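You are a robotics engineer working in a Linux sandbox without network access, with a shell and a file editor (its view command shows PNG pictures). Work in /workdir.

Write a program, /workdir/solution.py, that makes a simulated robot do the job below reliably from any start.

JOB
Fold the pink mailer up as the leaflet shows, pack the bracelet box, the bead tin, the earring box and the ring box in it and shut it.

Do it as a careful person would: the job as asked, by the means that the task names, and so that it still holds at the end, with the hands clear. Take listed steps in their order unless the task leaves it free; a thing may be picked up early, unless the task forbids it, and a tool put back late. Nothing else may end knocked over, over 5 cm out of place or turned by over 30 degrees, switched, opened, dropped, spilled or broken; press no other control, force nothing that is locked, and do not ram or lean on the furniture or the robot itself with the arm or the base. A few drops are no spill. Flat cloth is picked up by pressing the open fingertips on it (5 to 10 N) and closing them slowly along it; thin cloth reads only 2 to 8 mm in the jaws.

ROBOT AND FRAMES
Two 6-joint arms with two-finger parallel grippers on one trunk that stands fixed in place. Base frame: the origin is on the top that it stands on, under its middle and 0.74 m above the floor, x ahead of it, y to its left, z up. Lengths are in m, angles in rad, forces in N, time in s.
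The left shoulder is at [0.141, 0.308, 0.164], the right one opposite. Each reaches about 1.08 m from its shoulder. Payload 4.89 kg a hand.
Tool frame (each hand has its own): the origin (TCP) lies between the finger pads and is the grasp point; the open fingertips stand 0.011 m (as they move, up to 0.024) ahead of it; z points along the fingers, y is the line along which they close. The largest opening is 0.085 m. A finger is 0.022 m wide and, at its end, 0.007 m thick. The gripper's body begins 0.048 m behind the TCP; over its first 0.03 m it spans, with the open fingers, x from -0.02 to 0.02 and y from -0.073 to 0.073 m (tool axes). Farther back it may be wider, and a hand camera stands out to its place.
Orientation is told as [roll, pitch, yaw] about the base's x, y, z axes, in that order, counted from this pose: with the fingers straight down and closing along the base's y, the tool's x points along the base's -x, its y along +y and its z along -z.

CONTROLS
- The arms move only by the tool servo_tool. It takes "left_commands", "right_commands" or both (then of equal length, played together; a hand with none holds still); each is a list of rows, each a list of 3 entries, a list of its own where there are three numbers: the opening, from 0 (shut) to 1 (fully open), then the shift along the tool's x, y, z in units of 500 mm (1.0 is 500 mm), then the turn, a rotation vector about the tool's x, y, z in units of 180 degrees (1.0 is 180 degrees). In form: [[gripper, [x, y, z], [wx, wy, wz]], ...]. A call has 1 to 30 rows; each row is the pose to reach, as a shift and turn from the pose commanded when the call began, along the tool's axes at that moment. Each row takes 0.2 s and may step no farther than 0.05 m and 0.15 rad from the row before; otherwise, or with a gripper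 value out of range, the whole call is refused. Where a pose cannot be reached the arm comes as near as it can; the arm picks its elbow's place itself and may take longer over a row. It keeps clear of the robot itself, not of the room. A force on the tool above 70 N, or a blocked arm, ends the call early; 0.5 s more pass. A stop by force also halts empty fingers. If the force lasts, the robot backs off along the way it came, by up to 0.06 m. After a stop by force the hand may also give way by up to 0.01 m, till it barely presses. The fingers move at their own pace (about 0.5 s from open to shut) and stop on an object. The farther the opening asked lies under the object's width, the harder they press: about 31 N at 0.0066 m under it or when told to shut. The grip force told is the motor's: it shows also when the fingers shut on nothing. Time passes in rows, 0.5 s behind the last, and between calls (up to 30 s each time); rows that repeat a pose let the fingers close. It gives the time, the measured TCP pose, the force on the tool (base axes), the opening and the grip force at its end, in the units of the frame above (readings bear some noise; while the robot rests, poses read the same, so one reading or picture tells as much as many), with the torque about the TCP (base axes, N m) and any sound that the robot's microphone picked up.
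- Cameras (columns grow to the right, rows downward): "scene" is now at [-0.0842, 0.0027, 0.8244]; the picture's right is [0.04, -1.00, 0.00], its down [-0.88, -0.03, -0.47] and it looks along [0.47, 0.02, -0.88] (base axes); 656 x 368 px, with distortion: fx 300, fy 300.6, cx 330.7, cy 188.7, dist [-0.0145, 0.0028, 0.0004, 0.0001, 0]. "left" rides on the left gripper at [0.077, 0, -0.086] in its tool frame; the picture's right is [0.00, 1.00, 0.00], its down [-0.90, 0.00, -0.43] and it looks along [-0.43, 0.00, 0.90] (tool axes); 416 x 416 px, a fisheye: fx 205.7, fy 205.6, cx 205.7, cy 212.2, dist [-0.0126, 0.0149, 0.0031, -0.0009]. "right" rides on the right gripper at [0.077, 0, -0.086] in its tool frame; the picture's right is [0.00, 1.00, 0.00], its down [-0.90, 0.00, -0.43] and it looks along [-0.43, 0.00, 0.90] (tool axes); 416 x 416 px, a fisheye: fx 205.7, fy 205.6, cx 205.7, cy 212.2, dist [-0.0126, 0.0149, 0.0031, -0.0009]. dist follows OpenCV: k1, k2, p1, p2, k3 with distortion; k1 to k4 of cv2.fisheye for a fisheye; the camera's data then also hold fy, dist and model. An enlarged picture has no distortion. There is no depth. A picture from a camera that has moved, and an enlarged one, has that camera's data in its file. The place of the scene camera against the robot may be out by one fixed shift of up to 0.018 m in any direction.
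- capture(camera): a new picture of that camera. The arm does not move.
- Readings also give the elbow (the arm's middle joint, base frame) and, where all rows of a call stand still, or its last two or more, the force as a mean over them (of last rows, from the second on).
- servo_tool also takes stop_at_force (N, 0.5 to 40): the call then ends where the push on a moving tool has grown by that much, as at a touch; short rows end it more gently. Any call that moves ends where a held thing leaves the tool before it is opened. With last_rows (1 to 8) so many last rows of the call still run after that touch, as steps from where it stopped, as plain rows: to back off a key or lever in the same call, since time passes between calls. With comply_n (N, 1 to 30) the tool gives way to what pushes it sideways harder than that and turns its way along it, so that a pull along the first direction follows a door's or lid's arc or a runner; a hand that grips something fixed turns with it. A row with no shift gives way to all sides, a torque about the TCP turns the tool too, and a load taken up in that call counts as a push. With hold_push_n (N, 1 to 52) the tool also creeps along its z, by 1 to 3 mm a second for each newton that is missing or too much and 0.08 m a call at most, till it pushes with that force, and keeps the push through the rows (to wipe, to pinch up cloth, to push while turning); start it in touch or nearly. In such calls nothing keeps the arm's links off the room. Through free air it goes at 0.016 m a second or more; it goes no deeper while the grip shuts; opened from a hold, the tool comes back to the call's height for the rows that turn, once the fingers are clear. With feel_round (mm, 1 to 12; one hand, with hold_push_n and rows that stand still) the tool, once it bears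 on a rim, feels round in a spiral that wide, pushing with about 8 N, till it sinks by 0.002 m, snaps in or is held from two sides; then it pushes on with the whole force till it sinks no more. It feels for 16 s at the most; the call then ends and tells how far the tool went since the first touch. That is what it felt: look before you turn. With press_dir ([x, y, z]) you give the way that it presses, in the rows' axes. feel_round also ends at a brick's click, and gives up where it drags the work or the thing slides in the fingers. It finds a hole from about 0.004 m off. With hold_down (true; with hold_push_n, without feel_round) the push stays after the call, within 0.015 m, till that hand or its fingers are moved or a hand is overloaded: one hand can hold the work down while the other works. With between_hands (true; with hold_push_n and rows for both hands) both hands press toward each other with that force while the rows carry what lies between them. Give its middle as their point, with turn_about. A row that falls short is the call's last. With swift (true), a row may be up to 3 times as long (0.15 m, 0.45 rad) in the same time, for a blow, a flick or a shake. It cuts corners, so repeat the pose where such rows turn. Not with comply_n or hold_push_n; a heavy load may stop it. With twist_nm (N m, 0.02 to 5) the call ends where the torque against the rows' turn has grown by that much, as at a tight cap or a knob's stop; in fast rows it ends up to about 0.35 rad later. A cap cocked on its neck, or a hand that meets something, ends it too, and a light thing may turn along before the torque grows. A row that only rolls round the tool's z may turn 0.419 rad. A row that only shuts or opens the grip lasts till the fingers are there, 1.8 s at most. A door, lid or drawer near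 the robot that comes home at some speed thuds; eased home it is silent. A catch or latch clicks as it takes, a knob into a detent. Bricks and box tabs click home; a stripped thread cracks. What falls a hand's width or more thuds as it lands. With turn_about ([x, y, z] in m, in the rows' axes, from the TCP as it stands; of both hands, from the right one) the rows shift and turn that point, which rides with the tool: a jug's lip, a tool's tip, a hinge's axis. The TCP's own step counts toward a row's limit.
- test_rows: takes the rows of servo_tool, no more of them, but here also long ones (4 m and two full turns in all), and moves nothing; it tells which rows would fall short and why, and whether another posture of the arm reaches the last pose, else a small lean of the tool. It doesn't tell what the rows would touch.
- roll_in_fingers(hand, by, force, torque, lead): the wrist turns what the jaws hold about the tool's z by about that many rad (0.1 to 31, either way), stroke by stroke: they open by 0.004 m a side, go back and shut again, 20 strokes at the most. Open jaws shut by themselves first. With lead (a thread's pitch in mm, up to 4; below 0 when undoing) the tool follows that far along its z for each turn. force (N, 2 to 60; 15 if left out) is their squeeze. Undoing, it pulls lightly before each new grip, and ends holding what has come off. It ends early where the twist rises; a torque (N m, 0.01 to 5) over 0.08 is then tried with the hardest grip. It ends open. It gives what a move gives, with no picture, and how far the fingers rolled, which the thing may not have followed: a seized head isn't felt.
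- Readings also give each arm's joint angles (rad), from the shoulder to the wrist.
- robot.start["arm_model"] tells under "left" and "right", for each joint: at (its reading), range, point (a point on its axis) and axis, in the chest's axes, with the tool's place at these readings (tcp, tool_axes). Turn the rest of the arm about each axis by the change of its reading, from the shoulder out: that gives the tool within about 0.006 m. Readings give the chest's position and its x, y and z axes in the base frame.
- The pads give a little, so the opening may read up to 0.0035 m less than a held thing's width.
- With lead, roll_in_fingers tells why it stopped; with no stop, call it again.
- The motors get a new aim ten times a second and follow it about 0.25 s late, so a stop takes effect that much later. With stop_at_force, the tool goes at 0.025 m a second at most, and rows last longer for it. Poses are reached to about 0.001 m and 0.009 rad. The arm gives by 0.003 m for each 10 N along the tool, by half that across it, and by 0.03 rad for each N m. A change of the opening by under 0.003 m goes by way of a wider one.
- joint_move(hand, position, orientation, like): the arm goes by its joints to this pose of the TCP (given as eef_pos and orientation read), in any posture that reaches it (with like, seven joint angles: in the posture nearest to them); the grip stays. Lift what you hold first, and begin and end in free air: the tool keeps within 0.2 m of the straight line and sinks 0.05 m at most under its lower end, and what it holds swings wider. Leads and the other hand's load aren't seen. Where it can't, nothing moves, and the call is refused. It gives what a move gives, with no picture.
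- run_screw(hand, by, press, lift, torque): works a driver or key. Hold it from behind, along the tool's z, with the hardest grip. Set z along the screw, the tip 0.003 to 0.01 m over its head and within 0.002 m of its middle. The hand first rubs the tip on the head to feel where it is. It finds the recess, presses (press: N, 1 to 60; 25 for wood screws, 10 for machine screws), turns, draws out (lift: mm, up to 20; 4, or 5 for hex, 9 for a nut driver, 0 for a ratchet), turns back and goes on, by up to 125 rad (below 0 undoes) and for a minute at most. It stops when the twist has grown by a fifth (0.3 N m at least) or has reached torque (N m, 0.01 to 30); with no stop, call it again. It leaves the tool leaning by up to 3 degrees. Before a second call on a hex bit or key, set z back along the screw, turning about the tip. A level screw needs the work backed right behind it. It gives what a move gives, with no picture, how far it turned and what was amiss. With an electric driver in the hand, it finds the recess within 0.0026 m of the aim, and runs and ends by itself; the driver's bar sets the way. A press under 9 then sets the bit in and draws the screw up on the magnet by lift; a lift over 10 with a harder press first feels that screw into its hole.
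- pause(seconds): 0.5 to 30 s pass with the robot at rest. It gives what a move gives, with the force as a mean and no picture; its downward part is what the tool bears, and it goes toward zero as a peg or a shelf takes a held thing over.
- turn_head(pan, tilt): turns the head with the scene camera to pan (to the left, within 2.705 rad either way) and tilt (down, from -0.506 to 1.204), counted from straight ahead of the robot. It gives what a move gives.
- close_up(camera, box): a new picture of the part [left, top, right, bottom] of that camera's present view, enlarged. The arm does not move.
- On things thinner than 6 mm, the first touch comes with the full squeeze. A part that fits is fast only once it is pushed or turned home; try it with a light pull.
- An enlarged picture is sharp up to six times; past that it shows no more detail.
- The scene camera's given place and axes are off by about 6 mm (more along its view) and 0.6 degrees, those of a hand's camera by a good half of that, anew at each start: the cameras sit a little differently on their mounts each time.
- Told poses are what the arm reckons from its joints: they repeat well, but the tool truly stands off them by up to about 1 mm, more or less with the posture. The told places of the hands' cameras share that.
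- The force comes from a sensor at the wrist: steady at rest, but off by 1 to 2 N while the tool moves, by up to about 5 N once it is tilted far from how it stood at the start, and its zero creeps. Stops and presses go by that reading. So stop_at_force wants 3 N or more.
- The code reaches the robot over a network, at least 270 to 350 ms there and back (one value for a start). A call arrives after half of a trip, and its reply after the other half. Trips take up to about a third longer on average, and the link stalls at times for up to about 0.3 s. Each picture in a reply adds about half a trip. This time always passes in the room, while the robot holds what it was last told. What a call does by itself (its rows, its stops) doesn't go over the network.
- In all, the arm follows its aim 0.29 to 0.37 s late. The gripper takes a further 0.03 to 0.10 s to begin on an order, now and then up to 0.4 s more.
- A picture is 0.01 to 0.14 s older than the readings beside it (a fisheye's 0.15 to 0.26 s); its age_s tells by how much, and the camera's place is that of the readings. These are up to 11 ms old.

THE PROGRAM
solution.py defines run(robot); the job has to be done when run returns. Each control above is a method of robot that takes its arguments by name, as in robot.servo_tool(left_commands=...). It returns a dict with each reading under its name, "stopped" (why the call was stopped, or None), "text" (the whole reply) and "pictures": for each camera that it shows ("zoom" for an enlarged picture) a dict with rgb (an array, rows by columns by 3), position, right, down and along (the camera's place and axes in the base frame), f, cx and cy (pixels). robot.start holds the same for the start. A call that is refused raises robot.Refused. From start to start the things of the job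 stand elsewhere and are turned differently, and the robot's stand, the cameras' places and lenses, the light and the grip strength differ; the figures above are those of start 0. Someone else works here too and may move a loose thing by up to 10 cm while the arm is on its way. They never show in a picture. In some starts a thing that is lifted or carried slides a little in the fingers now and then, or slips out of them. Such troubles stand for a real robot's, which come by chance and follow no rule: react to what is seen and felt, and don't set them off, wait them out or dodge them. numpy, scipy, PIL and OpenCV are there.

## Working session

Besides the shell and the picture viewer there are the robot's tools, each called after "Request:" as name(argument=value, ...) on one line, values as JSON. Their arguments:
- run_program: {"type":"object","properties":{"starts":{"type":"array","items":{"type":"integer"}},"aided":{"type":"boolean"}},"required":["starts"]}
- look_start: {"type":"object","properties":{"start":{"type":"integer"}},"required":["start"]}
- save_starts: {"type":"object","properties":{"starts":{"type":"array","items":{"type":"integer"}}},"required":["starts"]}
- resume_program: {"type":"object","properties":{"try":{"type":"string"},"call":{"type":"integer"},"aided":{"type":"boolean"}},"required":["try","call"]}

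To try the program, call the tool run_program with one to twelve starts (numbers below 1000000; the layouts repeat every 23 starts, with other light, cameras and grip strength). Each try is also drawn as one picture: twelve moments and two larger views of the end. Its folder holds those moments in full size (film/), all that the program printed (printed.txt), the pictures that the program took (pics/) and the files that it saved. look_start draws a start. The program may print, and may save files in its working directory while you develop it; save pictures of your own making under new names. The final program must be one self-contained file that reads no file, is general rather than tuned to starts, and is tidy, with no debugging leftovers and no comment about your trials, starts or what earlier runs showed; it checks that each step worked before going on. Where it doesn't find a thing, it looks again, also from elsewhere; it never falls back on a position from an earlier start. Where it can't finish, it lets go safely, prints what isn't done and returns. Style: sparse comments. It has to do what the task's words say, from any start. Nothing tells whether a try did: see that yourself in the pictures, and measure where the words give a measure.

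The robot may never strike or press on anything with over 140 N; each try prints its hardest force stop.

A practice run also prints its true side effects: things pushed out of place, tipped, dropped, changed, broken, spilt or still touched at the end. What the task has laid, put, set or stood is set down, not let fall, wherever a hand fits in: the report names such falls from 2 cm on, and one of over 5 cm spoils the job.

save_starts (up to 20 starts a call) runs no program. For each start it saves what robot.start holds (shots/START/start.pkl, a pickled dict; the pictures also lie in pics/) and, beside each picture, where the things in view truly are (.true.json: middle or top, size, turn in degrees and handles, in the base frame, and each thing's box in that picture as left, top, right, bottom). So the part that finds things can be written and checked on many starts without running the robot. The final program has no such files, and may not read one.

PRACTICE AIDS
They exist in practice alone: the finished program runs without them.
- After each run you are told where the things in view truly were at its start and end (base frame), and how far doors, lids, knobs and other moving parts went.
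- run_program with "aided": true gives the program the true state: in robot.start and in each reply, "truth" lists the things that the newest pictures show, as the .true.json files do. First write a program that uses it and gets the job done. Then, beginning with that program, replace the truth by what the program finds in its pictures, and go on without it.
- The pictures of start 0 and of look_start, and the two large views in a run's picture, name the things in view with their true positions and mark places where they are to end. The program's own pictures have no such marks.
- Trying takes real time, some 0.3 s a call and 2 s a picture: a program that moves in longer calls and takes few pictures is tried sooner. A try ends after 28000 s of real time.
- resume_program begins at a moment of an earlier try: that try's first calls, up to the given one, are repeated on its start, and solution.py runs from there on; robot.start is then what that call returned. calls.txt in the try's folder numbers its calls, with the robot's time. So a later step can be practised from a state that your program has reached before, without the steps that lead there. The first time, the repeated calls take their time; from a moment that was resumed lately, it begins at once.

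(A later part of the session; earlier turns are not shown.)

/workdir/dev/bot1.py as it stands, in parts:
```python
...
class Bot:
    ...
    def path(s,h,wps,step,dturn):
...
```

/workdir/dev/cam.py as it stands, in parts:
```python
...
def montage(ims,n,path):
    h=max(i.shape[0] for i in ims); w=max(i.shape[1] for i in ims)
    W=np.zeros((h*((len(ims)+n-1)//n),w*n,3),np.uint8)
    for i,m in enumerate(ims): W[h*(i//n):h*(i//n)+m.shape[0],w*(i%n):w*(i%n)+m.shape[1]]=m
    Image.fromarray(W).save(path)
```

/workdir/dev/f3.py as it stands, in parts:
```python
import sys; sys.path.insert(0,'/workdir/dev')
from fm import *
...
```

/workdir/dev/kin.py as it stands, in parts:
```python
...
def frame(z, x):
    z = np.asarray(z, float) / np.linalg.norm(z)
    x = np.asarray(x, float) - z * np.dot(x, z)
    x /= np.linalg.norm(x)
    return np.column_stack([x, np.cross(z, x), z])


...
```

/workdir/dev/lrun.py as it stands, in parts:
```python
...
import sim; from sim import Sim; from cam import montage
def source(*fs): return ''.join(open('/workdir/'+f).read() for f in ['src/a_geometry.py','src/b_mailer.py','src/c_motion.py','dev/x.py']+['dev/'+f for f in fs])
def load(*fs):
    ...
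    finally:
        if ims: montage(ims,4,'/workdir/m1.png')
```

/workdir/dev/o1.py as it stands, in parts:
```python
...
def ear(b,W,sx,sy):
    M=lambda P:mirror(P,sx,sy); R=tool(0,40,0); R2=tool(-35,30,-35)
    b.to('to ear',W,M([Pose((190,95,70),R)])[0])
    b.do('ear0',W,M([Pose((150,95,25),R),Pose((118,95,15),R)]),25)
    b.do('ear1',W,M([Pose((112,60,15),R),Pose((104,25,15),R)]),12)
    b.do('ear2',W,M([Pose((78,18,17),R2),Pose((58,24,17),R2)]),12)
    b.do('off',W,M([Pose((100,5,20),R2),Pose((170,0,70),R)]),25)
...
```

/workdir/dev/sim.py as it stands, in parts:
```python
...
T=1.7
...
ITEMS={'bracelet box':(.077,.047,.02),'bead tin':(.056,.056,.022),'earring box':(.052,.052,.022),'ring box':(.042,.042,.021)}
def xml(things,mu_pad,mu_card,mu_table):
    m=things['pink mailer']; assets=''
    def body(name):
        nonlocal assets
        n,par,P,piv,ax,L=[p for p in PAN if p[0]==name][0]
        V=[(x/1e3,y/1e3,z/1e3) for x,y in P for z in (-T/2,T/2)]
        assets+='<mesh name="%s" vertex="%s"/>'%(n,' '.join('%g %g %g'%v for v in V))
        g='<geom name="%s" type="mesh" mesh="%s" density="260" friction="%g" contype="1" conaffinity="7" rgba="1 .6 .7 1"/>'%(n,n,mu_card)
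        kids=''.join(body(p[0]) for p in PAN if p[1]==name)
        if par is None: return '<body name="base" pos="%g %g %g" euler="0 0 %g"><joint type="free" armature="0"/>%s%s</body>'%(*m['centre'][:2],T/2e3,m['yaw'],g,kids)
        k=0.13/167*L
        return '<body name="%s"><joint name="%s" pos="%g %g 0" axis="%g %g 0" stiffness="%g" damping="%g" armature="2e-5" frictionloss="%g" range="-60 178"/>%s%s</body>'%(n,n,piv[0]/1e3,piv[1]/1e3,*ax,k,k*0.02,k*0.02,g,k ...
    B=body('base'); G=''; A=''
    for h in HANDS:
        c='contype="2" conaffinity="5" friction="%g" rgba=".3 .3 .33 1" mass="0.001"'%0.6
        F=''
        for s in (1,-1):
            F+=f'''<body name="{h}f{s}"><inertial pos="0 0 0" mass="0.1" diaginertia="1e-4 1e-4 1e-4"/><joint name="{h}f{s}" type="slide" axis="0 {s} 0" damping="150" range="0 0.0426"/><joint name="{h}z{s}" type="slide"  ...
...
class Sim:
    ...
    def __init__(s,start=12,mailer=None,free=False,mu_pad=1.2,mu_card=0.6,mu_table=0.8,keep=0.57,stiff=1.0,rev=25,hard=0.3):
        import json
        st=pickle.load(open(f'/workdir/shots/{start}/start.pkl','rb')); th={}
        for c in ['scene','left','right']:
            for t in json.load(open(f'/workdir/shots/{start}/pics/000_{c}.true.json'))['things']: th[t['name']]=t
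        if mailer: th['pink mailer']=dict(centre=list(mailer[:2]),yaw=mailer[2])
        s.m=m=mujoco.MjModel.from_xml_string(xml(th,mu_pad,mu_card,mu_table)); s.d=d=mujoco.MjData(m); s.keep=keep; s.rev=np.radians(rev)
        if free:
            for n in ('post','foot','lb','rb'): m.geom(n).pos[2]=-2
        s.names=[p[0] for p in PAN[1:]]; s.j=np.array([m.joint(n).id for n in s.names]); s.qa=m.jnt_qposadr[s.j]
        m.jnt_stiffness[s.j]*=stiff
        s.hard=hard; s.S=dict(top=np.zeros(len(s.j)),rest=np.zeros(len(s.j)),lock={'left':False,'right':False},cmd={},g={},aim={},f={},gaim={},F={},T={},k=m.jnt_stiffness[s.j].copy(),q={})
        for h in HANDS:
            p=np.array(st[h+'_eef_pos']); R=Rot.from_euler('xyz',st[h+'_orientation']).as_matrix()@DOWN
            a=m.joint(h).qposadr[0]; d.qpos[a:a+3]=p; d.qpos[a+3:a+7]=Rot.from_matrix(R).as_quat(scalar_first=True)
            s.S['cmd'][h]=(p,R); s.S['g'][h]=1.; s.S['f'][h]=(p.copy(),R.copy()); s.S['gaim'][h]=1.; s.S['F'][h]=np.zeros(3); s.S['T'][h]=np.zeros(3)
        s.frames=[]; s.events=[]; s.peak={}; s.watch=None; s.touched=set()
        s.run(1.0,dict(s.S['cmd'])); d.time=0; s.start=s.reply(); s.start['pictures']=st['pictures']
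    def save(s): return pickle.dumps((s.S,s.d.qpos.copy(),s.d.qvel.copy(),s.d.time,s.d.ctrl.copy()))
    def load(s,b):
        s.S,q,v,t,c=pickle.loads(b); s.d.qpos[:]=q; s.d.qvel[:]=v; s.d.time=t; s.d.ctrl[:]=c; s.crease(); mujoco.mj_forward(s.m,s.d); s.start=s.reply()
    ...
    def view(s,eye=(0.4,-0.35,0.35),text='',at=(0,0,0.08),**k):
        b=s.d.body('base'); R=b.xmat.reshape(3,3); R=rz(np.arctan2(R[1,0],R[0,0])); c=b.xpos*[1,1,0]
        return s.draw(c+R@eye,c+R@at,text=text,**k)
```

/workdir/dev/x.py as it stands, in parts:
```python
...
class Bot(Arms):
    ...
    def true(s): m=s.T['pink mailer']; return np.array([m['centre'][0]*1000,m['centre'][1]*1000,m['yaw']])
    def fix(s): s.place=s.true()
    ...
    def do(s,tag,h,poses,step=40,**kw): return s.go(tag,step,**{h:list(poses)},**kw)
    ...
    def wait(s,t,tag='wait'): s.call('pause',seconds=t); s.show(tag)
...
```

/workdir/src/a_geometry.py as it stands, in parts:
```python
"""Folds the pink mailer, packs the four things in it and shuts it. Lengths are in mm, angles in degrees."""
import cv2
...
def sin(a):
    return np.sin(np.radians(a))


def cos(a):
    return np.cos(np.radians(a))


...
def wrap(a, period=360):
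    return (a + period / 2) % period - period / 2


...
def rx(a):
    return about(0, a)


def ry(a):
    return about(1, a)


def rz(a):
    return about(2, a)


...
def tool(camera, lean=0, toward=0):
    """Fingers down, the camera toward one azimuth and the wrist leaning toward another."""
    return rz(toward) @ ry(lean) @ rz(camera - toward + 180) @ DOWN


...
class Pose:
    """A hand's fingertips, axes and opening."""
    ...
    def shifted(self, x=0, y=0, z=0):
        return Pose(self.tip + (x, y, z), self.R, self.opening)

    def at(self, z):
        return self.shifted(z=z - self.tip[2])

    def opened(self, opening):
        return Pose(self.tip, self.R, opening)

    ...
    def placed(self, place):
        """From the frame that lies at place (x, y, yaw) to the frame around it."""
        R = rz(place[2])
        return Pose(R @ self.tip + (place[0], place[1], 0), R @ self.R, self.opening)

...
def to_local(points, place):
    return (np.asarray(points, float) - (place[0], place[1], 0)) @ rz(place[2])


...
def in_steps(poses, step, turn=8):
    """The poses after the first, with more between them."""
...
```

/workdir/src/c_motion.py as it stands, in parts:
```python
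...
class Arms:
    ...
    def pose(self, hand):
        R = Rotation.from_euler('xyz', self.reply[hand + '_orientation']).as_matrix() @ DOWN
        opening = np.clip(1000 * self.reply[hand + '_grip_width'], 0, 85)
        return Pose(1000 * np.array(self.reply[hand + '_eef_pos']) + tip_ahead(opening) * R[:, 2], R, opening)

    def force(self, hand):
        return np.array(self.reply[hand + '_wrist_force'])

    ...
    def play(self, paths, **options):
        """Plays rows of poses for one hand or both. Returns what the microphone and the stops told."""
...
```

```bash
cd /workdir
cat > src/d_steps.py <<'EOF'


# What the hands do, in the mailer's frame. A flap's strokes are written with x pointing outward.

class Way:
    """Strokes (row length, poses) of the working hand. With an edge, the first stroke ends just before that edge."""

    def __init__(self, strokes, edge=False):
        self.strokes, self.edge = strokes, edge
        self.poses = [p for _, poses in strokes for p in poses]

    def mapped(self, change):
        return Way([(step, [change(p) for p in poses]) for step, poses in self.strokes], self.edge)

    def turned(self, yaw):
        return self.mapped(lambda p: p.placed((0, 0, yaw)))

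    def mirrored(self, sx=1, sy=1):
        return self.mapped(lambda p: p.mirrored(sx, sy))

    def offset(self, y):
        return self.mapped(lambda p: p.shifted(y=y))


def face(x, z, lean, camera, opening=51, roll=0, yaw=0):
    """Fingers with their narrow sides toward the card, placed by the lower edge of those sides."""
    R = ry(lean) @ rz(yaw) @ rx(roll)
    return Pose(np.array([x, 0, z]) + 11 * R[:, 0], R @ tool(camera), opening)


def behind(crease, radius, angle, lean, camera, opening=51):
    return face(crease + radius * cos(angle), radius * sin(angle), lean, camera, opening)


def catch(crease, length, camera, slack):
    """One finger lifts the flap's edge by friction, the other gets under it, and both follow it up."""
    x = crease + length

    def walk(dx, roll, yaw):
        return face(x + dx + 30 * sin(abs(yaw)), 30 * sin(roll), 0, camera, 51, roll, yaw)

    rise = []
    for height, lean in ((10, 3), (16, 9), (24, 15), (34, 21), (46, 25), (0.5 * length + 12, 25), (0.7 * length + 4, 25)):
        angle = np.degrees(np.arcsin(min(height, 0.7 * length + 4) / length))
        radius = length - 1.2 - slack * (angle / 45) ** 1.3
        rise.append(face(crease + radius * cos(angle) + 1.57 - 6 * sin(lean), radius * sin(angle) - 6 * cos(lean), lean, camera, yaw=-3))
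    return [(40, [walk(7, 0, 3).at(50), walk(7, 0, 3).at(4)]),
            (10, 2 * [walk(-1.2, 0, 3)] + [walk(-1.3, 3, 3)] + 2 * [walk(-1.5, 6, 3)] + [walk(-1.4, 6, 0)]
             + 2 * [walk(-1.5, 6, -3)] + rise[:5]), (14, rise[5:])]


def front_way(camera, lean):
    return Way(catch(56, 61.7, camera, 0) + [
        (10, [behind(56, r, a, l, camera) for r, a, l in ((50, 62, 27), (48, 90, lean), (48, 118, lean), (48, 138, lean))]),
        (25, [face(50, 56, lean, camera), face(72, 100, lean, camera)])], True).turned(-90)


def back_way(camera):
    up = [behind(56, r, a, 28, 0, 0) for r, a in ((210, 98), (130, 97), (50, 96))]
    return Way(catch(56, 228.6, camera, 8) + [
        (25, [behind(56, 212, a, 26, camera) for a in (58, 72, 85, 98)]),
        (30, [behind(56, 212, 98, 26, camera * u, 0) for u in (1, 0.5, 0)]),
        (20, up), (10, [behind(56, 50, a, 30, 0, 0) for a in (118, 138, 112)]),
        (30, up[::-1] + [behind(56, 214, 82, 28, 0, 0), behind(56, 255, 80, 28, 0, 0)])], True).turned(90)


def ear_way(camera, lean, toward):
    """For the right back ear."""
    def tip(x, y, z):
        return Pose((x, y, z), tool(camera, lean, toward))

    entry = tip(120, 96, 15)
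    leave = tip(100, 8, 20)
    return Way([(30, [entry.shifted(*(-60 * entry.R[:, 2] + 12 * Y)), entry]),
                (12, [tip(114, 60, 15), tip(104, 25, 15), tip(78, 17, 17), tip(56, 25, 17)]),
                (25, [tip(75, 8, 18), leave, leave.shifted(*(-70 * leave.R[:, 2]))])])


def jaw(x, z, opening, lean, camera):
    """Jaws across the side wall, placed by the inner finger's tip."""
    return Pose(np.array([x, 0, z]) + opening / 2 * ry(lean) @ X, tool(camera, lean, 0), opening)


def side_way(camera, roll_camera):
    shut = Pose((83.3, 0, 30), tool(roll_camera))
    return Way(catch(85.8, 129.9, camera, 14) + [
        (14, [behind(85.8, 108, a, 25, camera) for a in (60, 75, 88)]),
        (30, [behind(85.8, 108, 88, 25, camera, 0), jaw(97, 105, 0, 25, roll_camera), jaw(97, 105, 50, 25, roll_camera)]),
        (10, [jaw(72, 92, 50, 25, roll_camera), jaw(50, 72, 42, 25, roll_camera)]),
        (8, [jaw(52, 50, 36, 15, roll_camera)]), (6, [jaw(62, 35, 25, 5, roll_camera)]),
        (6, [jaw(79, 30, 8, 0, roll_camera)] + 3 * [shut]),
        (25, [shut.opened(25), shut.opened(25).at(100)])], True)
EOF
cat > dev/lt.py <<'EOF'
"""local op tests"""
import sys,time,pickle; sys.path.insert(0,'/workdir/dev')
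from sim import Sim; from cam import montage
import numpy as np
exec(''.join(open('/workdir/'+f).read() for f in ['src/a_geometry.py','src/b_mailer.py','src/c_motion.py','src/d_steps.py','dev/x.py']))
import __main__
class L(Bot):
    def __init__(s,sim,tags=None,eye=(0.3,-0.4,0.3),quiet=False):
        s.said={}; s.sim=sim; s.ims=[]; s.eye=eye; s.tags=tags; s.quiet=quiet; s.lines=[]; Bot.__init__(s,sim)
    def show(s,tag=''):
        ab=lambda n:''.join(w[0] for w in n.split()[2:]); t=s.true(); m=s.T['pink mailer']
        l='%-8s [%.0f %.0f %.0f %.0f]%s '%(tag,*to_local(np.array(m['centre'])*1000,s.place),wrap(t[2]-s.place[2]),m['tilt'] or '')+' '.join('%s=%.0f'%(ab(n),t['now']) for n,t in sorted(s.seen.items()) if 'now' in t and abs(t['now']-s.said.get(n,0))>1.5)
        l+=' | '+' '.join('%.0f'%np.linalg.norm(s.force(h)) for h in s.moved)+' '+'; '.join(x for x in dict.fromkeys('\n'.join(s.texts).split('\n')) if x and x!='clock').replace('left ','l ').replace('right ','r ')[:150]; s.texts=[]
        for n,t in s.seen.items():
            if 'now' in t and abs(t['now']-s.said.get(n,0))>1.5: s.said[n]=t['now']
        s.lines.append(l)
        if not s.quiet: print(l)
        if s.tags and any(tag.startswith(x) for x in s.tags): s.ims.append(s.sim.view(s.eye,tag,at=(0.02,0.0,0.08),w=320,h=260,f=480))
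    def go(s,tag,step=40,turn=8,left=None,right=None,**kw):
        P={h:in_steps([s.aim[h]]+[p.placed(s.place) for p in w],step,turn) for h,w in (('left',left),('right',right)) if w}; s.moved=list(P)
        try: return s.play(P,**kw)
        finally: s.show(tag)
    def jump(s,h,p):
        p=p.placed(s.place); m,d,S=s.sim.m,s.sim.d,s.sim.S; a=m.joint(h).qposadr[0]
        d.qpos[a:a+3]=p.tcp/1000; d.qpos[a+3:a+7]=Rotation.from_matrix(p.R).as_quat(scalar_first=True); S['cmd'][h]=(p.tcp/1000,p.R); S['f'][h]=(p.tcp/1000,p.R.copy()); s.aim[h]=p
        s.play({h:[p]*2}); s.texts=[]
    def away(s,h): s.jump(h,Pose((0,600 if h=='left' else -600,500),tool(0)))
    def press(s,h,p): s.jump(h,p.at(8)); s.play({h:[q.placed(s.place) for q in (p.at(3),p.at(-2),p.at(-2))]})
    def way(s,tag,h,w,z=0.4):
        s.jump(h,w.poses[0])
        for i,(step,P) in enumerate(w.strokes): s.do('%s%d'%(tag,i),h,[p.shifted(z=z) for p in P],step)
        s.away(h)
    def pic(s,n=4): montage(s.ims,n,'/workdir/m1.png')
    def a(s,*k): return s.angles[k if len(k)>1 else k[0]]
def fresh(state=None,**k):
    sk={x:k.pop(x) for x in list(k) if x in('mu_pad','mu_card','mu_table','keep','stiff','hard')}
    sim=Sim(12,mailer=(0.8,0,0),free=True,**sk)
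    if state: sim.load(pickle.load(open('/tmp/%s.pkl'%state,'rb')))
    b=L(sim,**k); b.away('left'); b.away('right'); b.said={n:t['now'] for n,t in b.seen.items() if 'now' in t}; return b
def keep(b,name): b.away('left'); b.away('right'); pickle.dump(b.sim.save(),open('/tmp/%s.pkl'%name,'wb'))
EOF
cat > /tmp/t.py <<'EOF'
from lt import *
b=fresh(tags=['back'],eye=(0.55,0,0.15))
b.press('right',Pose((0,40,0),tool(90,20,90),40)); b.way('front','left',front_way(180,25))
b.away('right'); b.fix(); b.press('right',Pose((0,-25,0),tool(-90,18,-90),40)); b.way('back','left',back_way(180)); keep(b,'walls'); b.pic()
EOF
PYTHONPATH=dev python3 /tmp/t.py
```

```text
Traceback (most recent call last):
  File "/tmp/t.py", line 1, in <module>
    from lt import *
  File "/workdir/dev/lt.py", line 3, in <module>
    from sim import Sim; from cam import montage
    ^^^^^^^^^^^^^^^^^^^
  File "/workdir/dev/sim.py", line 2, in <module>
    import numpy as np, mujoco, cv2, sys, os, copy, pickle
ModuleNotFoundError: No module named 'cv2'
```

```bash
cd /workdir; echo $PYTHONPATH; cat > dev/py <<'EOF'
#!/bin/bash
cd /workdir; PYTHONPATH=$PYTHONPATH:/workdir/dev OMP_NUM_THREADS=1 OPENBLAS_NUM_THREADS=1 exec python3 "$@"
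EOF
chmod +x dev/py; time dev/py /tmp/t.py
```

```text
  File "/tmp/t.py", line 3, in <module>
    b.press('right',Pose((0,40,0),tool(90,20,90),40)); b.way('front','left',front_way(180,25))
    ~~~~~~~^^^^^^^^^^^^^^^^^^^^^^^^^^^^^^^^^^^^^^^^^^
  File "/workdir/dev/lt.py", line 28, in press
    def press(s,h,p): s.jump(h,p.at(8)); s.play({h:[q.placed(s.place) for q in (p.at(3),p.at(-2),p.at(-2))]})
                      ~~~~~~^^^^^^^^^^^
  File "/workdir/dev/lt.py", line 26, in jump
    s.play({h:[p]*2}); s.texts=[]
    ~~~~~~^^^^^^^^^^^
  File "<string>", line 375, in play
lt.Failed: a move fell short: force

real	0m1.860s
user	0m1.377s
sys	0m0.184s
```

```bash
cd /workdir; cat > /tmp/t2.py <<'EOF'
from lt import *
b=fresh()
print(b.pose('left').tip,b.pose('right').tip,b.place,b.pose('right').opening)
try: b.jump('right',Pose((0,40,8),tool(90,20,90),40))
except Exception as e: print(e,b.texts,b.pose('right').tip,b.force('right'),b.force('left'),b.pose('right').opening)
EOF
dev/py /tmp/t2.py
```

```text
[800. 600. 500.] [ 800. -600.  500.] [800.   0.   0.] 0.0
a move fell short: force ['stopped'] [800.4  62.3   6.8] [-0. -0.  0.] [0. 0. 0.] 40.02146174340651
```

```bash
cd /workdir; sed -i "s/S\['f'\]\[h\]=(p.tcp\/1000,p.R.copy()); s.aim\[h\]=p/S['f'][h]=(p.tcp\/1000,p.R.copy()); s.aim[h]=p; mujoco.mj_forward(m,d)/; s/^import numpy as np$/import numpy as np, mujoco/" dev/lt.py; time dev/py /tmp/t.py
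```

```text
front0   [0 0 1 0]  | 0 
front1   [0 1 1 0] fw=48 | 2 
front2   [-0 1 1 -0]  | 2 
front3   [-0 1 1 -0] fw=136 lfe=-6 rfe=-6 | 5 
front4   [-0 1 1 -0] fw=71 lfe=-0 rfe=-0 | 0 
back0    [0 -0 1 0]  | 0 
back1    [0 -1 1 0] bw=7 l=7 tf=3 | 1 
back2    [0 -1 1 0] bw=28 l=24 | 1 
back3    [0 -1 1 0] bw=75 l=31 | 1 
back4    [-0 -1 1 0] bw=72 l=34 | 1 
back5    [-0 -1 1 0] bw=16 l=137 tf=-3 | 3 touch r box/tuck flap, r inner/tuck flap
back6    [-0 -2 1 0] bw=21 l=146 tf=-39 | 4 touch r inner/tuck flap
back7    [-0 -2 1 0] bw=34 l=82 | 0 
real	0m10.538s
user	0m10.279s
sys	0m0.085s
```

```bash
cd /workdir; cat > /tmp/t.py <<'EOF'
from lt import *
def chain(hinge,lengths,angles):
    a=np.cumsum(angles); return hinge+np.dot(lengths,cos(a)),np.dot(lengths,sin(a))
def follow(hinge,lengths,shapes):
    W=[]
    for *A,t in shapes:
        u,z=chain(hinge,lengths,A); W.append(face(u+1.57-6*sin(t),z-6*cos(t),t,0,yaw=-3))
    return W
for mu,hard in ((1.2,.3),(0.8,.3),(0.5,.3),(0.8,0.1)):
  for old in (1,0):
    b=fresh(quiet=True,mu_pad=mu,hard=hard)
    b.press('right',Pose((0,-25,0),tool(-90,18,-90),40))
    c=catch(56,228.6,0,8)
    if old: c=[c[0],(10,c[1][1][:8]),(15,follow(56,[62,109.6,57],[(0,0,14,3),(1,3,15,9),(4,6,16,15),(9,10,17,21),(16,15,17,25),(28,23,18,25),(42,33,19,25)]))]
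    else: c.append((25,[behind(56,212,a,26,0) for a in (58,71)]))
    b.way('back','left',Way(c).turned(90)); print(mu,hard,old,b.lines[-2][:60],b.lines[-1][:60])
EOF
dev/py /tmp/t.py
```

```text
1.2 0.3 1 back1    [0 -1 1 0]  | 4  back2    [0 -1 1 -0] bw=45 l=35 tf=4 | 1 
1.2 0.3 0 back2    [0 -1 1 0] bw=28 l=24 | 1  back3    [0 -1 1 -0] bw=50 l=28 | 1 
0.8 0.3 1 back1    [0 -1 1 0]  | 4  back2    [0 -1 1 -0] bw=48 l=31 tf=3 | 1 
0.8 0.3 0 back2    [0 -1 1 0] bw=29 l=22 | 1  back3    [0 -1 1 -0] bw=52 l=26 | 1 
0.5 0.3 1 back1    [0 -1 1 0]  | 4  back2    [0 -1 1 0] bw=57 l=19 tf=3 | 1 
0.5 0.3 0 back2    [0 -1 1 0] bw=35 l=15 | 1  back3    [0 -1 1 0] bw=59 l=17 | 1 
0.8 0.1 1 back1    [0 -1 1 0]  | 4  back2    [0 -1 1 -0] bw=48 l=31 tf=3 | 1 
0.8 0.1 0 back2    [0 -1 1 0] bw=29 l=23 | 1  back3    [0 -1 1 -0] bw=53 | 0 
```

```bash
cd /workdir; python3 - <<'EOF'
s=open('src/d_steps.py').read()
a=s.index('def back_way'); b=s.index('def ear_way')
s=s[:a]+'''def lid_way(camera):
    return Way(catch(56, 228.6, camera, 6) + [
        (25, [behind(56, r, a, 25, camera) for r, a in ((214, 58), (212, 72), (212, 86), (212, 100), (212, 80), (255, 76))])],
        True).turned(90)


def back_way(camera):
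    return Way([(30, [behind(56, 255, 42, 25, camera), behind(56, 205, 38, 25, camera)]),
                (25, [behind(56, 205, a, lean, camera) for a, lean in ((55, 25), (72, 25), (90, 20), (108, 10), (126, 0), (143, 0))]),
                (35, [behind(56, r, a, 0, camera) for r, a in ((205, 126), (205, 108), (212, 95), (255, 92))])]).turned(90)


'''+s[b:]
open('src/d_steps.py','w').write(s)
EOF
cat > /tmp/t.py <<'EOF'
from lt import *
for mu in (1.0,0.5):
    b=fresh(tags=['back','lid'] if mu<1 else None,eye=(0.55,0,0.15),mu_pad=mu)
    b.press('right',Pose((0,40,0),tool(90,20,90),40)); b.way('front','left',front_way(180,25))
    b.away('right'); b.fix(); b.press('right',Pose((0,-25,0),tool(-90,18,-90),40)); b.way('lid','left',lid_way(180))
    b.away('right'); b.fix(); b.press('right',Pose((-185,10,0),tool(180,10,180),40)); b.way('back','left',back_way(180))
keep(b,'walls'); b.pic()
EOF
dev/py /tmp/t.py
```

```text
front0   [0 0 1 0]  | 0 
front1   [0 1 1 0] fw=48 | 2 
front2   [-0 1 1 -0]  | 2 
front3   [-0 2 1 -0] fw=136 lfe=-6 rfe=-6 | 5 
front4   [-0 2 1 -0] fw=71 lfe=-0 rfe=-0 | 0 
lid0     [0 -0 1 0]  | 0 
lid1     [0 -1 1 0] bw=7 l=6 tf=3 | 1 
lid2     [0 -1 1 0] bw=29 l=21 | 1 
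lid3     [0 -1 1 0] l=13 tf=-0 | 0 
back0    [-0 -1 1 -0] bw=2 l=37 tf=29 | 3 
back1    [-0 -1 1 -0] bw=88 l=63 tf=21 | 1 
back2    [-0 -1 1 -0] bw=40 l=29 tf=14 | 0 
front0   [0 0 1 0]  | 0 
front1   [-0 1 1 -0] fw=48 | 2 
front2   [-0 1 1 -0]  | 2 
front3   [-0 2 1 -0] fw=136 lfe=-6 rfe=-6 | 6 
front4   [-0 2 1 -0] fw=71 lfe=-0 rfe=-0 | 0 
lid0     [0 -0 1 0]  | 0 
lid1     [0 -1 1 0] bw=7 l=6 tf=3 | 1 
lid2     [0 -1 1 0] bw=35 l=14 | 1 
lid3     [0 -1 1 0] bw=33 l=7 tf=-0 | 0 
back0    [-0 -0 1 0] bw=29 l=5 | 0 
back1    [-0 -0 1 0] bw=33 l=7 | 0 
back2    [-0 -0 1 0]  | 0 
```

```bash
cd /workdir; cat > /tmp/t.py <<'EOF'
from lt import *
for mu in (0.5,):
    b=fresh(tags=['lid'],eye=(0.55,0,0.15),mu_pad=mu,quiet=True)
    b.press('right',Pose((0,40,0),tool(90,20,90),40)); b.way('front','left',front_way(180,25)); b.quiet=False
    b.away('right'); b.fix(); b.press('right',Pose((0,-25,0),tool(-90,18,-90),40)); w=lid_way(180)
    w.strokes=w.strokes[:3]+[(25,[p]) for p in w.strokes[3][1]]; b.way('lid','left',w)
b.pic()
EOF
dev/py /tmp/t.py
```

```text
lid0     [0 -0 1 0]  | 0 
lid1     [0 -1 1 0] bw=7 l=6 tf=3 | 1 
lid2     [0 -1 1 0] bw=35 l=14 | 1 
lid3     [0 -1 1 0] bw=46 l=16 | 1 
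lid4     [0 -1 1 0] bw=58 l=18 | 1 
lid5     [0 -1 1 0] bw=69 l=23 | 1 
lid6     [0 -1 1 0] bw=80 l=27 | 1 
lid7     [0 -1 1 0] bw=65 l=20 | 0 
lid8     [0 -1 1 0] bw=33 l=8 tf=-0 | 0 
```

View /workdir/m1.png

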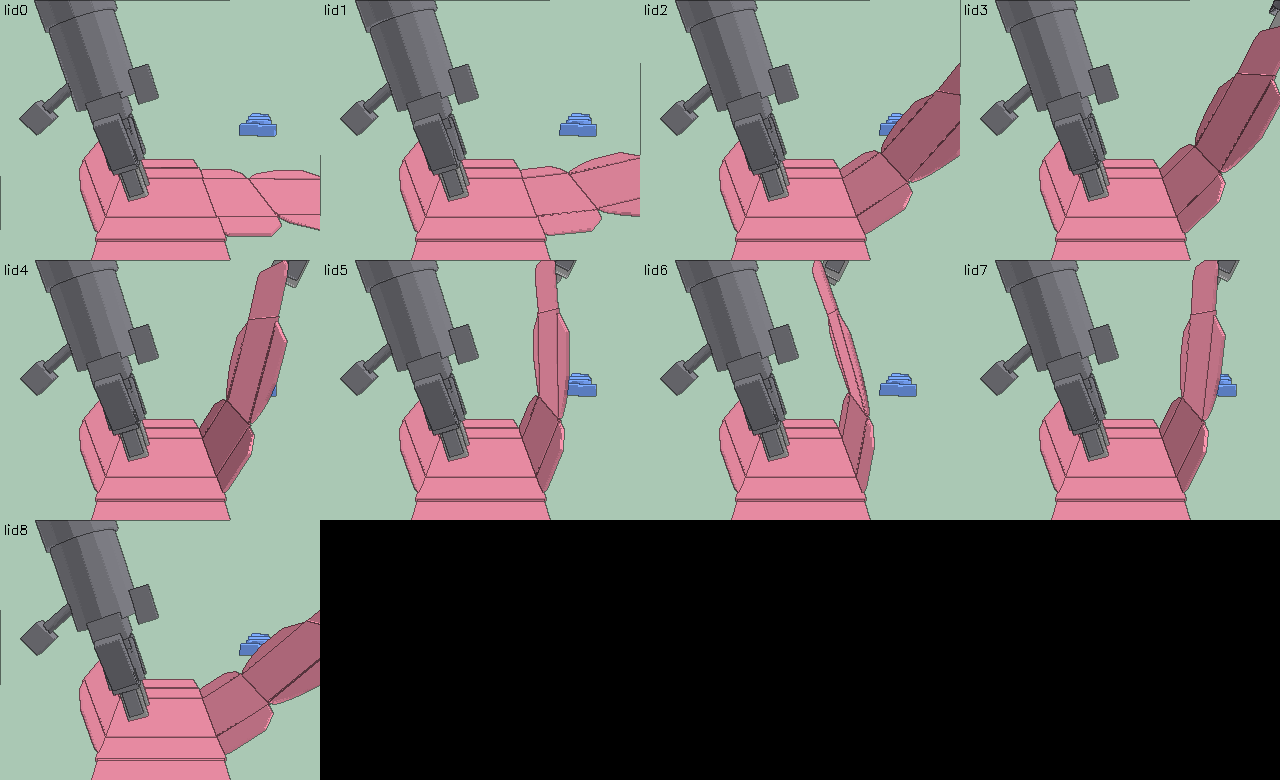

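```bash
cd /workdir; python3 - <<'EOF'
s=open('src/d_steps.py').read()
a=s.index('def back_way'); b=s.index('def ear_way')
s=s[:a]+'''def back_way(camera):
    entry = behind(56, 212, 19, 30, camera)
    return Way([(30, [entry.shifted(*(-80 * entry.R[:, 2])), entry]),
                (25, [behind(56, r, a, lean, camera) for r, a, lean in (
                    (212, 32, 30), (212, 45, 30), (210, 58, 28), (208, 72, 25), (206, 90, 20), (204, 108, 10), (202, 126, 0),
                    (200, 140, 0), (200, 152, 0))]),
                (35, [behind(56, r, a, 0, camera) for r, a in ((202, 135), (205, 115), (212, 98), (255, 95))])]).turned(90)


'''+s[b:]
open('src/d_steps.py','w').write(s)
EOF
cat > /tmp/t.py <<'EOF'
from lt import *
for mu in (0.9,0.5):
    b=fresh(tags=['back'] if mu<.6 else None,eye=(0.55,0,0.15),mu_pad=mu,quiet=True)
    b.press('right',Pose((0,40,0),tool(90,20,90),40)); b.way('front','left',front_way(180,25))
    b.away('right'); b.fix(); b.press('right',Pose((0,-25,0),tool(-90,18,-90),40)); b.way('lid','left',lid_way(180)); print(b.lines[-1]); b.quiet=False
    b.away('right'); b.fix(); b.press('right',Pose((-185,10,0),tool(180,10,180),40)); w=back_way(0)
    w.strokes=w.strokes[:1]+[(25,[p]) for p in w.strokes[1][1]]+w.strokes[2:]; b.way('back','left',w)
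keep(b,'walls'); b.pic()
EOF
dev/py /tmp/t.py
```

```text
lid3     [0 -1 1 0] l=13 tf=-0 | 0 
back0    [-0 -0 1 0]  | 0 
back1    [-0 -0 1 0]  | 0 
back2    [-0 -0 1 0] bw=34 l=16 | 0 
back3    [-0 -0 1 0] bw=44 l=20 | 0 
back4    [-0 -0 1 0] bw=54 l=25 tf=2 | 0 
back5    [-0 -0 1 -0] bw=67 l=32 | 1 
back6    [-0 -1 1 -0] bw=81 l=37 | 1 
back7    [-0 -1 1 -0] bw=96 l=41 tf=3 | 1 
back8    [0 -1 1 -0] bw=107 l=45 | 1 
back9    [0 -1 1 -0] bw=118 | 1 
back10   [0 -1 1 -0] bw=58 l=21 tf=-0 | 0 
lid3     [0 -1 1 0] bw=33 l=7 tf=-0 | 0 
back0    [-0 -0 1 0]  | 0 
back1    [-0 -0 1 0]  | 0 
back2    [-0 -0 1 0] bw=39 l=9 | 0 
back3    [-0 -0 1 0] bw=49 l=13 | 0 
back4    [-0 -0 1 0] bw=60 l=17 tf=2 | 0 
back5    [-0 -0 1 -0] bw=74 l=23 | 0 
back6    [-0 -0 1 -0] bw=88 l=28 | 1 
back7    [-0 -1 1 -0] bw=100 l=36 tf=3 | 1 
back8    [-0 -1 1 -0] bw=110 l=41 | 1 
back9    [-0 -1 1 -0] bw=119 l=45 | 1 
back10   [-0 -1 1 -0] bw=58 l=20 tf=-0 | 0 
```

```bash
cd /workdir; cat > /tmp/t.py <<'EOF'
from lt import *
import itertools,sys
b=fresh('walls',mu_pad=0.7,quiet=True)
b.press('right',Pose((-185,10,0),tool(180,10,180),40))
b.way('x','left',Way([(20,[face(150,20,45,0),face(100,30,45,0),face(70,48,45,0),face(30,43,40,0),face(16,31,40,0),face(50,50,45,0),face(130,40,45,0)])]).turned(90)); print(b.lines[-1]); keep(b,'walls2')
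sy=int(sys.argv[1]); k=('back ear' if sy>0 else 'front ear',1)
for cam,lean,to in ([(0,38,0),(0,30,0),(-45,40,-45),(-90,35,-60),(-90,35,-90),(0,35,-60),(90,35,0),(-90,35,0),(-45,30,-20),(30,40,20),(-135,30,-70)] if sy>0 else [(0,38,0),(0,20,0),(0,0,0),(90,0,0),(90,20,0),(90,20,90),(45,15,45),(-45,15,-45),(-90,15,0),(135,10,45)]):
    b=fresh('walls2',mu_pad=0.7,quiet=True)
    b.press('right',Pose((-25,0,0),tool(180,15,180),30)); b.sim.peak={}
    try: b.way('ear','left',ear_way(cam,lean,to).mirrored(1,sy))
    except Failed as e: print(e)
    b.wait(0.3)
    print((cam,lean,to),'ear %.0f wall %.0f %.0f lid %.0f wing %.0f'%(b.a(*k),b.a('front'),b.a('back'),b.a('lid'),b.a('wing',1)),set(x for l in b.lines[:-1] if 'touch' in l for x in l.split('touch ')[1].split(', ')))
EOF
dev/py /tmp/t.py 1 > /tmp/a.txt & sleep 8; dev/py /tmp/t.py -1; wait; cat /tmp/a.txt
```

```text
x0       [-0 -2 1 -1] bw=69 | 0 
(0, 38, 0) ear 73 wall 71 69 lid 21 wing -0 {'l back/r front ear'}
(0, 20, 0) ear 74 wall 71 69 lid 21 wing -0 {'l back/r front ear', 'l heel/r front ear'}
(0, 0, 0) ear 75 wall 71 69 lid 21 wing -0 {'front wall/r outer', 'l outer/r front ear', 'l heel/r front ear', 'l inner/r front ear'}
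(90, 0, 0) ear 4 wall 71 69 lid 21 wing -0 {'l outer/r front ear', 'front wall/l outer', 'front wall/l heel', 'front wall/r heel', 'front wall/r outer', 'l inner/r front ear'}
(90, 20, 0) ear 75 wall 71 69 lid 21 wing -0 {'front wall/r outer', 'l back/r front ear', 'l heel/r front ear', 'l outer/r front ear'}
(90, 20, 90) ear 6 wall 71 69 lid 21 wing -0 {'front wall/l heel', 'l heel/r front ear', 'front wall/r outer', 'front wall/l inner', 'l inner/r front ear'}
(45, 15, 45) ear 78 wall 71 69 lid 21 wing -0 {'l outer/r front ear', 'front wall/l outer', 'l heel/r front ear', 'front wall/r outer', 'l back/r front ear', 'l inner/r front ear'}
(-45, 15, -45) ear 74 wall 71 69 lid 21 wing -0 {'front wall/r outer', 'l back/r front ear', 'l heel/r front ear', 'l outer/r front ear'}
(-90, 15, 0) ear 75 wall 71 69 lid 21 wing -0 {'l outer/r front ear', 'l back/r front ear', 'l heel/r front ear', 'front wall/r outer', 'l cam/r lid wing'}
(135, 10, 45) ear 75 wall 71 69 lid 21 wing -0 {'front wall/r outer', 'l outer/r front ear', 'l heel/r front ear', 'l inner/r front ear'}
x0       [-0 -2 1 -1] bw=69 | 0 
(0, 38, 0) ear 67 wall 71 69 lid 20 wing 23 {'l back/r back ear', 'lid/r outer', 'l outer/r lid wing'}
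(0, 30, 0) ear 73 wall 71 69 lid 21 wing 61 {'l box/r lid wing', 'lid/r outer', 'l back/r back ear', 'l outer/r lid wing'}
(-45, 40, -45) ear 71 wall 71 67 lid 0 wing -0 {'l box/r lid wing', 'l back/r back ear', 'l heel/r back ear', 'lid/r outer'}
a move fell short: force
(-90, 35, -60) ear -3 wall 71 54 lid 20 wing -0 set()
(-90, 35, -90) ear -0 wall 71 69 lid 21 wing -0 {'l cam/r front ear'}
a move fell short: force
(0, 35, -60) ear -1 wall 71 30 lid 19 wing -0 {'l back/r back ear'}
(90, 35, 0) ear 74 wall 71 69 lid 21 wing 64 {'l back/r back ear', 'lid/r outer', 'l outer/r lid wing'}
(-90, 35, 0) ear 74 wall 71 69 lid 21 wing 64 {'l back/r back ear', 'lid/r outer', 'l outer/r lid wing'}
(-45, 30, -20) ear 73 wall 71 69 lid 21 wing 57 {'l box/r lid wing', 'l back/r back ear', 'l heel/r back ear', 'lid/r outer'}
(30, 40, 20) ear 66 wall 71 69 lid 21 wing 56 {'l palm2/r lid wing', 'l outer/r lid wing', 'l box/r lid wing', 'l back/r back ear', 'lid/r outer'}
(-135, 30, -70) ear -0 wall 71 69 lid 21 wing -0 {'l heel/r lid wing'}
```

```bash
cd /workdir; python3 - <<'EOF'
s=open('src/d_steps.py').read()
a=s.index('def back_way'); b=s.index('def ear_way')
s=s[:a]+'''def back_way(camera):
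    """The shut fingers go in under the lid, so that the wall is pushed and not the lid."""
    def tips(*poses):
        return [face(x, z, lean, camera, 0) for x, z, lean in poses]

    return Way([(30, tips((285, 135, 28), (245, 62, 28))),
                (20, tips((195, 34, 38), (152, 20, 48), (120, 22, 50))),
                (10, tips((96, 32, 50), (78, 44, 48), (56, 50, 45), (30, 43, 45), (16, 31, 45))),
                (30, tips((50, 50, 45), (120, 55, 45), (185, 110, 35), (240, 190, 28)))]).turned(90)


'''+s[b:]
open('src/d_steps.py','w').write(s)
EOF
cat > /tmp/t.py <<'EOF'
from lt import *
mu=float(sys.argv[1])
b=fresh(mu_pad=mu,quiet=True)
b.press('right',Pose((0,40,0),tool(90,20,90),40)); b.way('front','left',front_way(180,25))
b.away('right'); b.fix(); b.press('right',Pose((0,-25,0),tool(-90,18,-90),40)); b.way('lid','left',lid_way(180)); print(b.lines[-1]); keep(b,'lid%g'%mu)
for cam in (0,90):
    b=fresh('lid%g'%mu,tags=['back'] if cam else None,eye=(0.55,0.1,0.15),mu_pad=mu)
    b.press('right',Pose((0,-28,0),tool(-90,14,-90),40)); w=back_way(cam)
    w.strokes=w.strokes[:1]+[(20,[p]) for p in w.strokes[1][1]]+[(10,w.strokes[2][1][:2]),(10,w.strokes[2][1][2:])]+w.strokes[3:]; b.way('back','left',w)
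if mu<0.6: keep(b,'walls'); b.pic()
EOF
dev/py /tmp/t.py 0.9 > /tmp/a.txt & dev/py /tmp/t.py 0.5; wait; cat /tmp/a.txt
```

```text
lid3     [0 -1 1 0] bw=33 l=7 tf=-0 | 0 
back0    [0 -0 1 0]  | 0 
back1    [0 -0 1 0] bw=17 l=24 tf=10 | 5 touch l box/tuck flap
back2    [0 -3 1 0] bw=-0 l=41 tf=33 | 51 touch l box/tuck flap, l inner/lid, l inner/tuck flap
back3    [0 -3 1 0] bw=33 l=21 tf=15 | 0 touch l box/lid, l box/tuck flap, l inner/lid
back4    [0 -3 1 0] bw=61 | 2 touch l box/lid
back5    [0 -4 1 0] bw=135 lbe=-6 l=-39 rbe=-6 | 15 touch lid/r box, r body/tuck flap
back6    [0 -4 1 0] bw=65 lbe=-0 l=-14 rbe=-0 | 0 touch l box/lid, lid/r box
back0    [0 -0 1 0]  | 0 
back1    [0 -0 1 0] l=11 | 0 touch l outer/tuck flap
back2    [0 -0 1 0] bw=36 | 0 touch l outer/lid, l outer/tuck flap
back3    [0 -0 1 0] bw=43 l=15 | 0 touch l outer/lid
back4    [0 -0 1 0] bw=61 l=18 | 1 touch back wall/l back, l outer/lid
back5    [0 -1 1 0] bw=139 lbe=-8 l=-43 rbe=-8 | 14 touch back wall/l back, l outer/lid, lid/r box
back6    [0 -1 1 0] bw=67 lbe=-0 l=-17 rbe=-0 | 0 touch l outer/lid, l outer/tuck flap, lid/r box
lid3     [0 -1 1 0] l=13 tf=-0 | 0 
back0    [0 -0 1 0]  | 0 
back1    [0 -0 1 0] bw=15 l=30 tf=6 | 4 touch l box/tuck flap
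back2    [0 -2 1 0] bw=25 l=20 tf=15 | 0 touch l box/tuck flap, l inner/lid, l inner/tuck flap
back3    [0 -2 1 0] bw=32 l=23 | 0 touch l box/lid, l box/tuck flap
back4    [0 -2 1 0] bw=62 l=21 | 2 touch l box/lid
back5    [0 -3 1 0] bw=135 lbe=-6 l=-39 rbe=-6 | 16 touch lid/r box, r body/tuck flap
back6    [0 -3 1 0] bw=66 lbe=-0 l=-13 rbe=-0 | 0 touch l box/lid, lid/r box
back0    [0 -0 1 0]  | 0 
back1    [0 -0 1 0] bw=32 l=15 | 0 touch l outer/tuck flap
back2    [0 -0 1 0] bw=34 | 0 touch l outer/lid, l outer/tuck flap
back3    [0 -0 1 0] bw=41 l=19 | 0 touch l outer/lid
back4    [0 -0 1 0] bw=61 | 1 touch back wall/l back, l outer/lid
back5    [0 -1 1 0] bw=139 lbe=-8 l=-43 rbe=-8 | 14 touch back wall/l back, l outer/lid, lid/r box
back6    [0 -1 1 0] bw=67 lbe=-0 l=-17 rbe=-0 | 0 touch l outer/lid, l outer/tuck flap, lid/r box
```

```bash
cd /workdir; cat > /tmp/t.py <<'EOF'
from lt import *
sy=int(sys.argv[1]); k=('back ear' if sy>0 else 'front ear',1)
for cam,lean,to in ([(0,38,0),(0,30,0),(0,20,0),(-45,30,-45),(-45,20,-45),(-90,25,-60),(-90,20,-90),(90,25,0),(-90,25,0),(-60,25,-20),(30,35,20),(-135,20,-70)] if sy>0 else [(0,38,0),(0,20,0),(0,5,0),(90,20,0),(45,15,45),(60,25,60),(-45,15,-45),(-90,15,0),(135,10,45),(150,0,0),(-30,0,0)]):
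    b=fresh('walls',mu_pad=0.7,quiet=True)
    b.press('right',Pose((-25,0,0),tool(180,15,180),20)); b.sim.peak={}
    try: b.way('ear','left',ear_way(cam,lean,to).mirrored(1,sy))
    except Failed as e: print(e)
    b.wait(0.3)
    print((cam,lean,to),'ear %.0f wall %.0f %.0f lid %.0f wing %.0f'%(b.a(*k),b.a('front'),b.a('back'),b.a('lid'),b.a('wing',1)),set(x for l in b.lines[:-1] if 'touch' in l for x in l.split('touch ')[1].split(', ') if not x.startswith('l back/')))
EOF
dev/py /tmp/t.py 1 > /tmp/a.txt & dev/py /tmp/t.py -1; wait; cat /tmp/a.txt
```

```text
(0, 38, 0) ear 73 wall 71 68 lid -17 wing -0 set()
(0, 20, 0) ear 74 wall 71 68 lid -17 wing -0 {'l heel/r front ear'}
(0, 5, 0) ear 74 wall 71 68 lid -17 wing -0 {'front wall/r outer', 'l outer/r front ear', 'l heel/r front ear', 'l inner/r front ear'}
(90, 20, 0) ear 75 wall 71 68 lid -17 wing -0 {'front wall/r outer', 'l heel/r front ear', 'l outer/r front ear'}
(45, 15, 45) ear 33 wall 71 67 lid -17 wing -0 {'front wall/r outer', 'front wall/l heel', 'l outer/r front ear', 'l inner/r front ear', 'l heel/r front ear'}
(60, 25, 60) ear 60 wall 71 67 lid -17 wing -0 {'front wall/l outer', 'front wall/r outer', 'l heel/r front ear', 'l outer/r front ear'}
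(-45, 15, -45) ear 74 wall 71 68 lid -17 wing -0 {'front wall/r outer', 'l heel/r front ear', 'l outer/r front ear'}
(-90, 15, 0) ear 75 wall 71 68 lid -17 wing -0 {'front wall/r outer', 'l heel/r front ear', 'l outer/r front ear'}
(135, 10, 45) ear 75 wall 71 68 lid -17 wing -0 {'front wall/r outer', 'l outer/r front ear', 'l heel/r front ear', 'l inner/r front ear'}
(150, 0, 0) ear 81 wall 71 68 lid -17 wing -0 {'front wall/r outer', 'l heel/r front ear', 'l inner/r front ear', 'l outer/r front ear'}
(-30, 0, 0) ear 81 wall 71 68 lid -17 wing -0 {'front wall/r outer', 'l heel/r front ear', 'l inner/r front ear', 'l outer/r front ear'}
(0, 38, 0) ear 73 wall 71 68 lid -17 wing -0 {'lid/r outer'}
(0, 30, 0) ear 71 wall 71 68 lid -17 wing 39 {'l outer/r lid wing', 'lid/r outer'}
(0, 20, 0) ear 72 wall 71 68 lid -17 wing 60 {'lid/r out', 'l body/r lid wing', 'l outer/r lid wing', 'l box/r lid wing', 'l palm2/r lid wing', 'l heel/r back ear', 'l inner/r lid wing'}
(-45, 30, -45) ear 72 wall 71 68 lid -17 wing -0 {'l heel/r back ear', 'lid/r outer'}
(-45, 20, -45) ear 73 wall 71 68 lid -17 wing -0 {'l heel/r back ear', 'l outer/r back ear', 'l box/r lid wing', 'lid/r outer'}
(-90, 25, -60) ear 73 wall 71 68 lid -17 wing -0 {'l heel/r lid wing', 'l heel/r back ear', 'l outer/r back ear', 'lid/r outer'}
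(-90, 20, -90) ear 80 wall 71 68 lid -17 wing -0 {'l heel/r lid wing', 'lid/r outer', 'l outer/r lid wing', 'back wall/r outer', 'l heel/r back ear'}
(90, 25, 0) ear 70 wall 71 68 lid -17 wing 33 {'l heel/r lid wing', 'l cam/r lid wing', 'lid/r outer', 'l outer/r lid wing', 'l outer/r back ear'}
(-90, 25, 0) ear 74 wall 71 68 lid -17 wing -0 {'l outer/r lid wing', 'l heel/r lid wing', 'l outer/r back ear', 'lid/r outer'}
(-60, 25, -20) ear 74 wall 71 68 lid -17 wing -0 {'l heel/r back ear', 'l outer/r back ear', 'l box/r lid wing'}
(30, 35, 20) ear 68 wall 71 68 lid -17 wing 60 {'lid/r outer', 'l body/r lid wing', 'l outer/r lid wing', 'l outer/r back ear', 'l palm2/r lid wing', 'l heel/r back ear'}
(-135, 20, -70) ear 71 wall 71 68 lid -17 wing -0 {'l heel/r lid wing', 'lid/r outer', 'l outer/r lid wing', 'l outer/r back ear', 'back wall/r outer', 'l heel/r back ear'}
```

```bash
cd /workdir; cat > /tmp/t.py <<'EOF'
from lt import *
mu=float(sys.argv[1])
b=fresh('walls',mu_pad=mu,quiet=True)
b.press('right',Pose((-25,0,0),tool(180,15,180),0))
b.way('ear','left',ear_way(-45,30,-45)); b.way('ear','left',ear_way(0,20,0).mirrored(1,-1)); keep(b,'ears%g'%mu)
b=fresh('ears%g'%mu,mu_pad=mu,tags=['side'],eye=(0.14,-0.42,0.25))
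b.press('right',Pose((-25,0,0),tool(180,15,180),0))
b.way('side','left',side_way(0,-90)); b.wait(0.5)
if mu<0.6: b.pic()
EOF
dev/py /tmp/t.py 0.9 > /tmp/a.txt & dev/py /tmp/t.py 0.5; wait; cat /tmp/a.txt
```

```text
side0    [-0 0 1 0]  | 0 
side1    [-0 0 1 0]  | 0 
side2    [-0 0 1 0]  | 0 
side3    [-0 0 1 0]  | 0 
side4    [-0 0 1 0]  | 0 
side5    [-0 0 1 0]  | 0 
side6    [-0 0 1 0]  | 0 
side7    [-0 0 1 0]  | 0 
side8    [-0 0 1 0]  | 0 
side9    [-0 0 1 0]  | 0 
wait     [-0 0 1 0]  | 0 
side0    [-0 0 1 0]  | 0 
side1    [-0 0 1 0]  | 0 
side2    [-0 0 1 0]  | 0 
side3    [-0 0 1 0]  | 0 
side4    [-0 0 1 0]  | 0 
side5    [-0 0 1 0]  | 0 
side6    [-0 0 1 0]  | 0 
side7    [-0 0 1 0]  | 0 
side8    [-0 0 1 0]  | 0 
side9    [-0 0 1 0]  | 0 
wait     [-0 0 1 0]  | 0 
```

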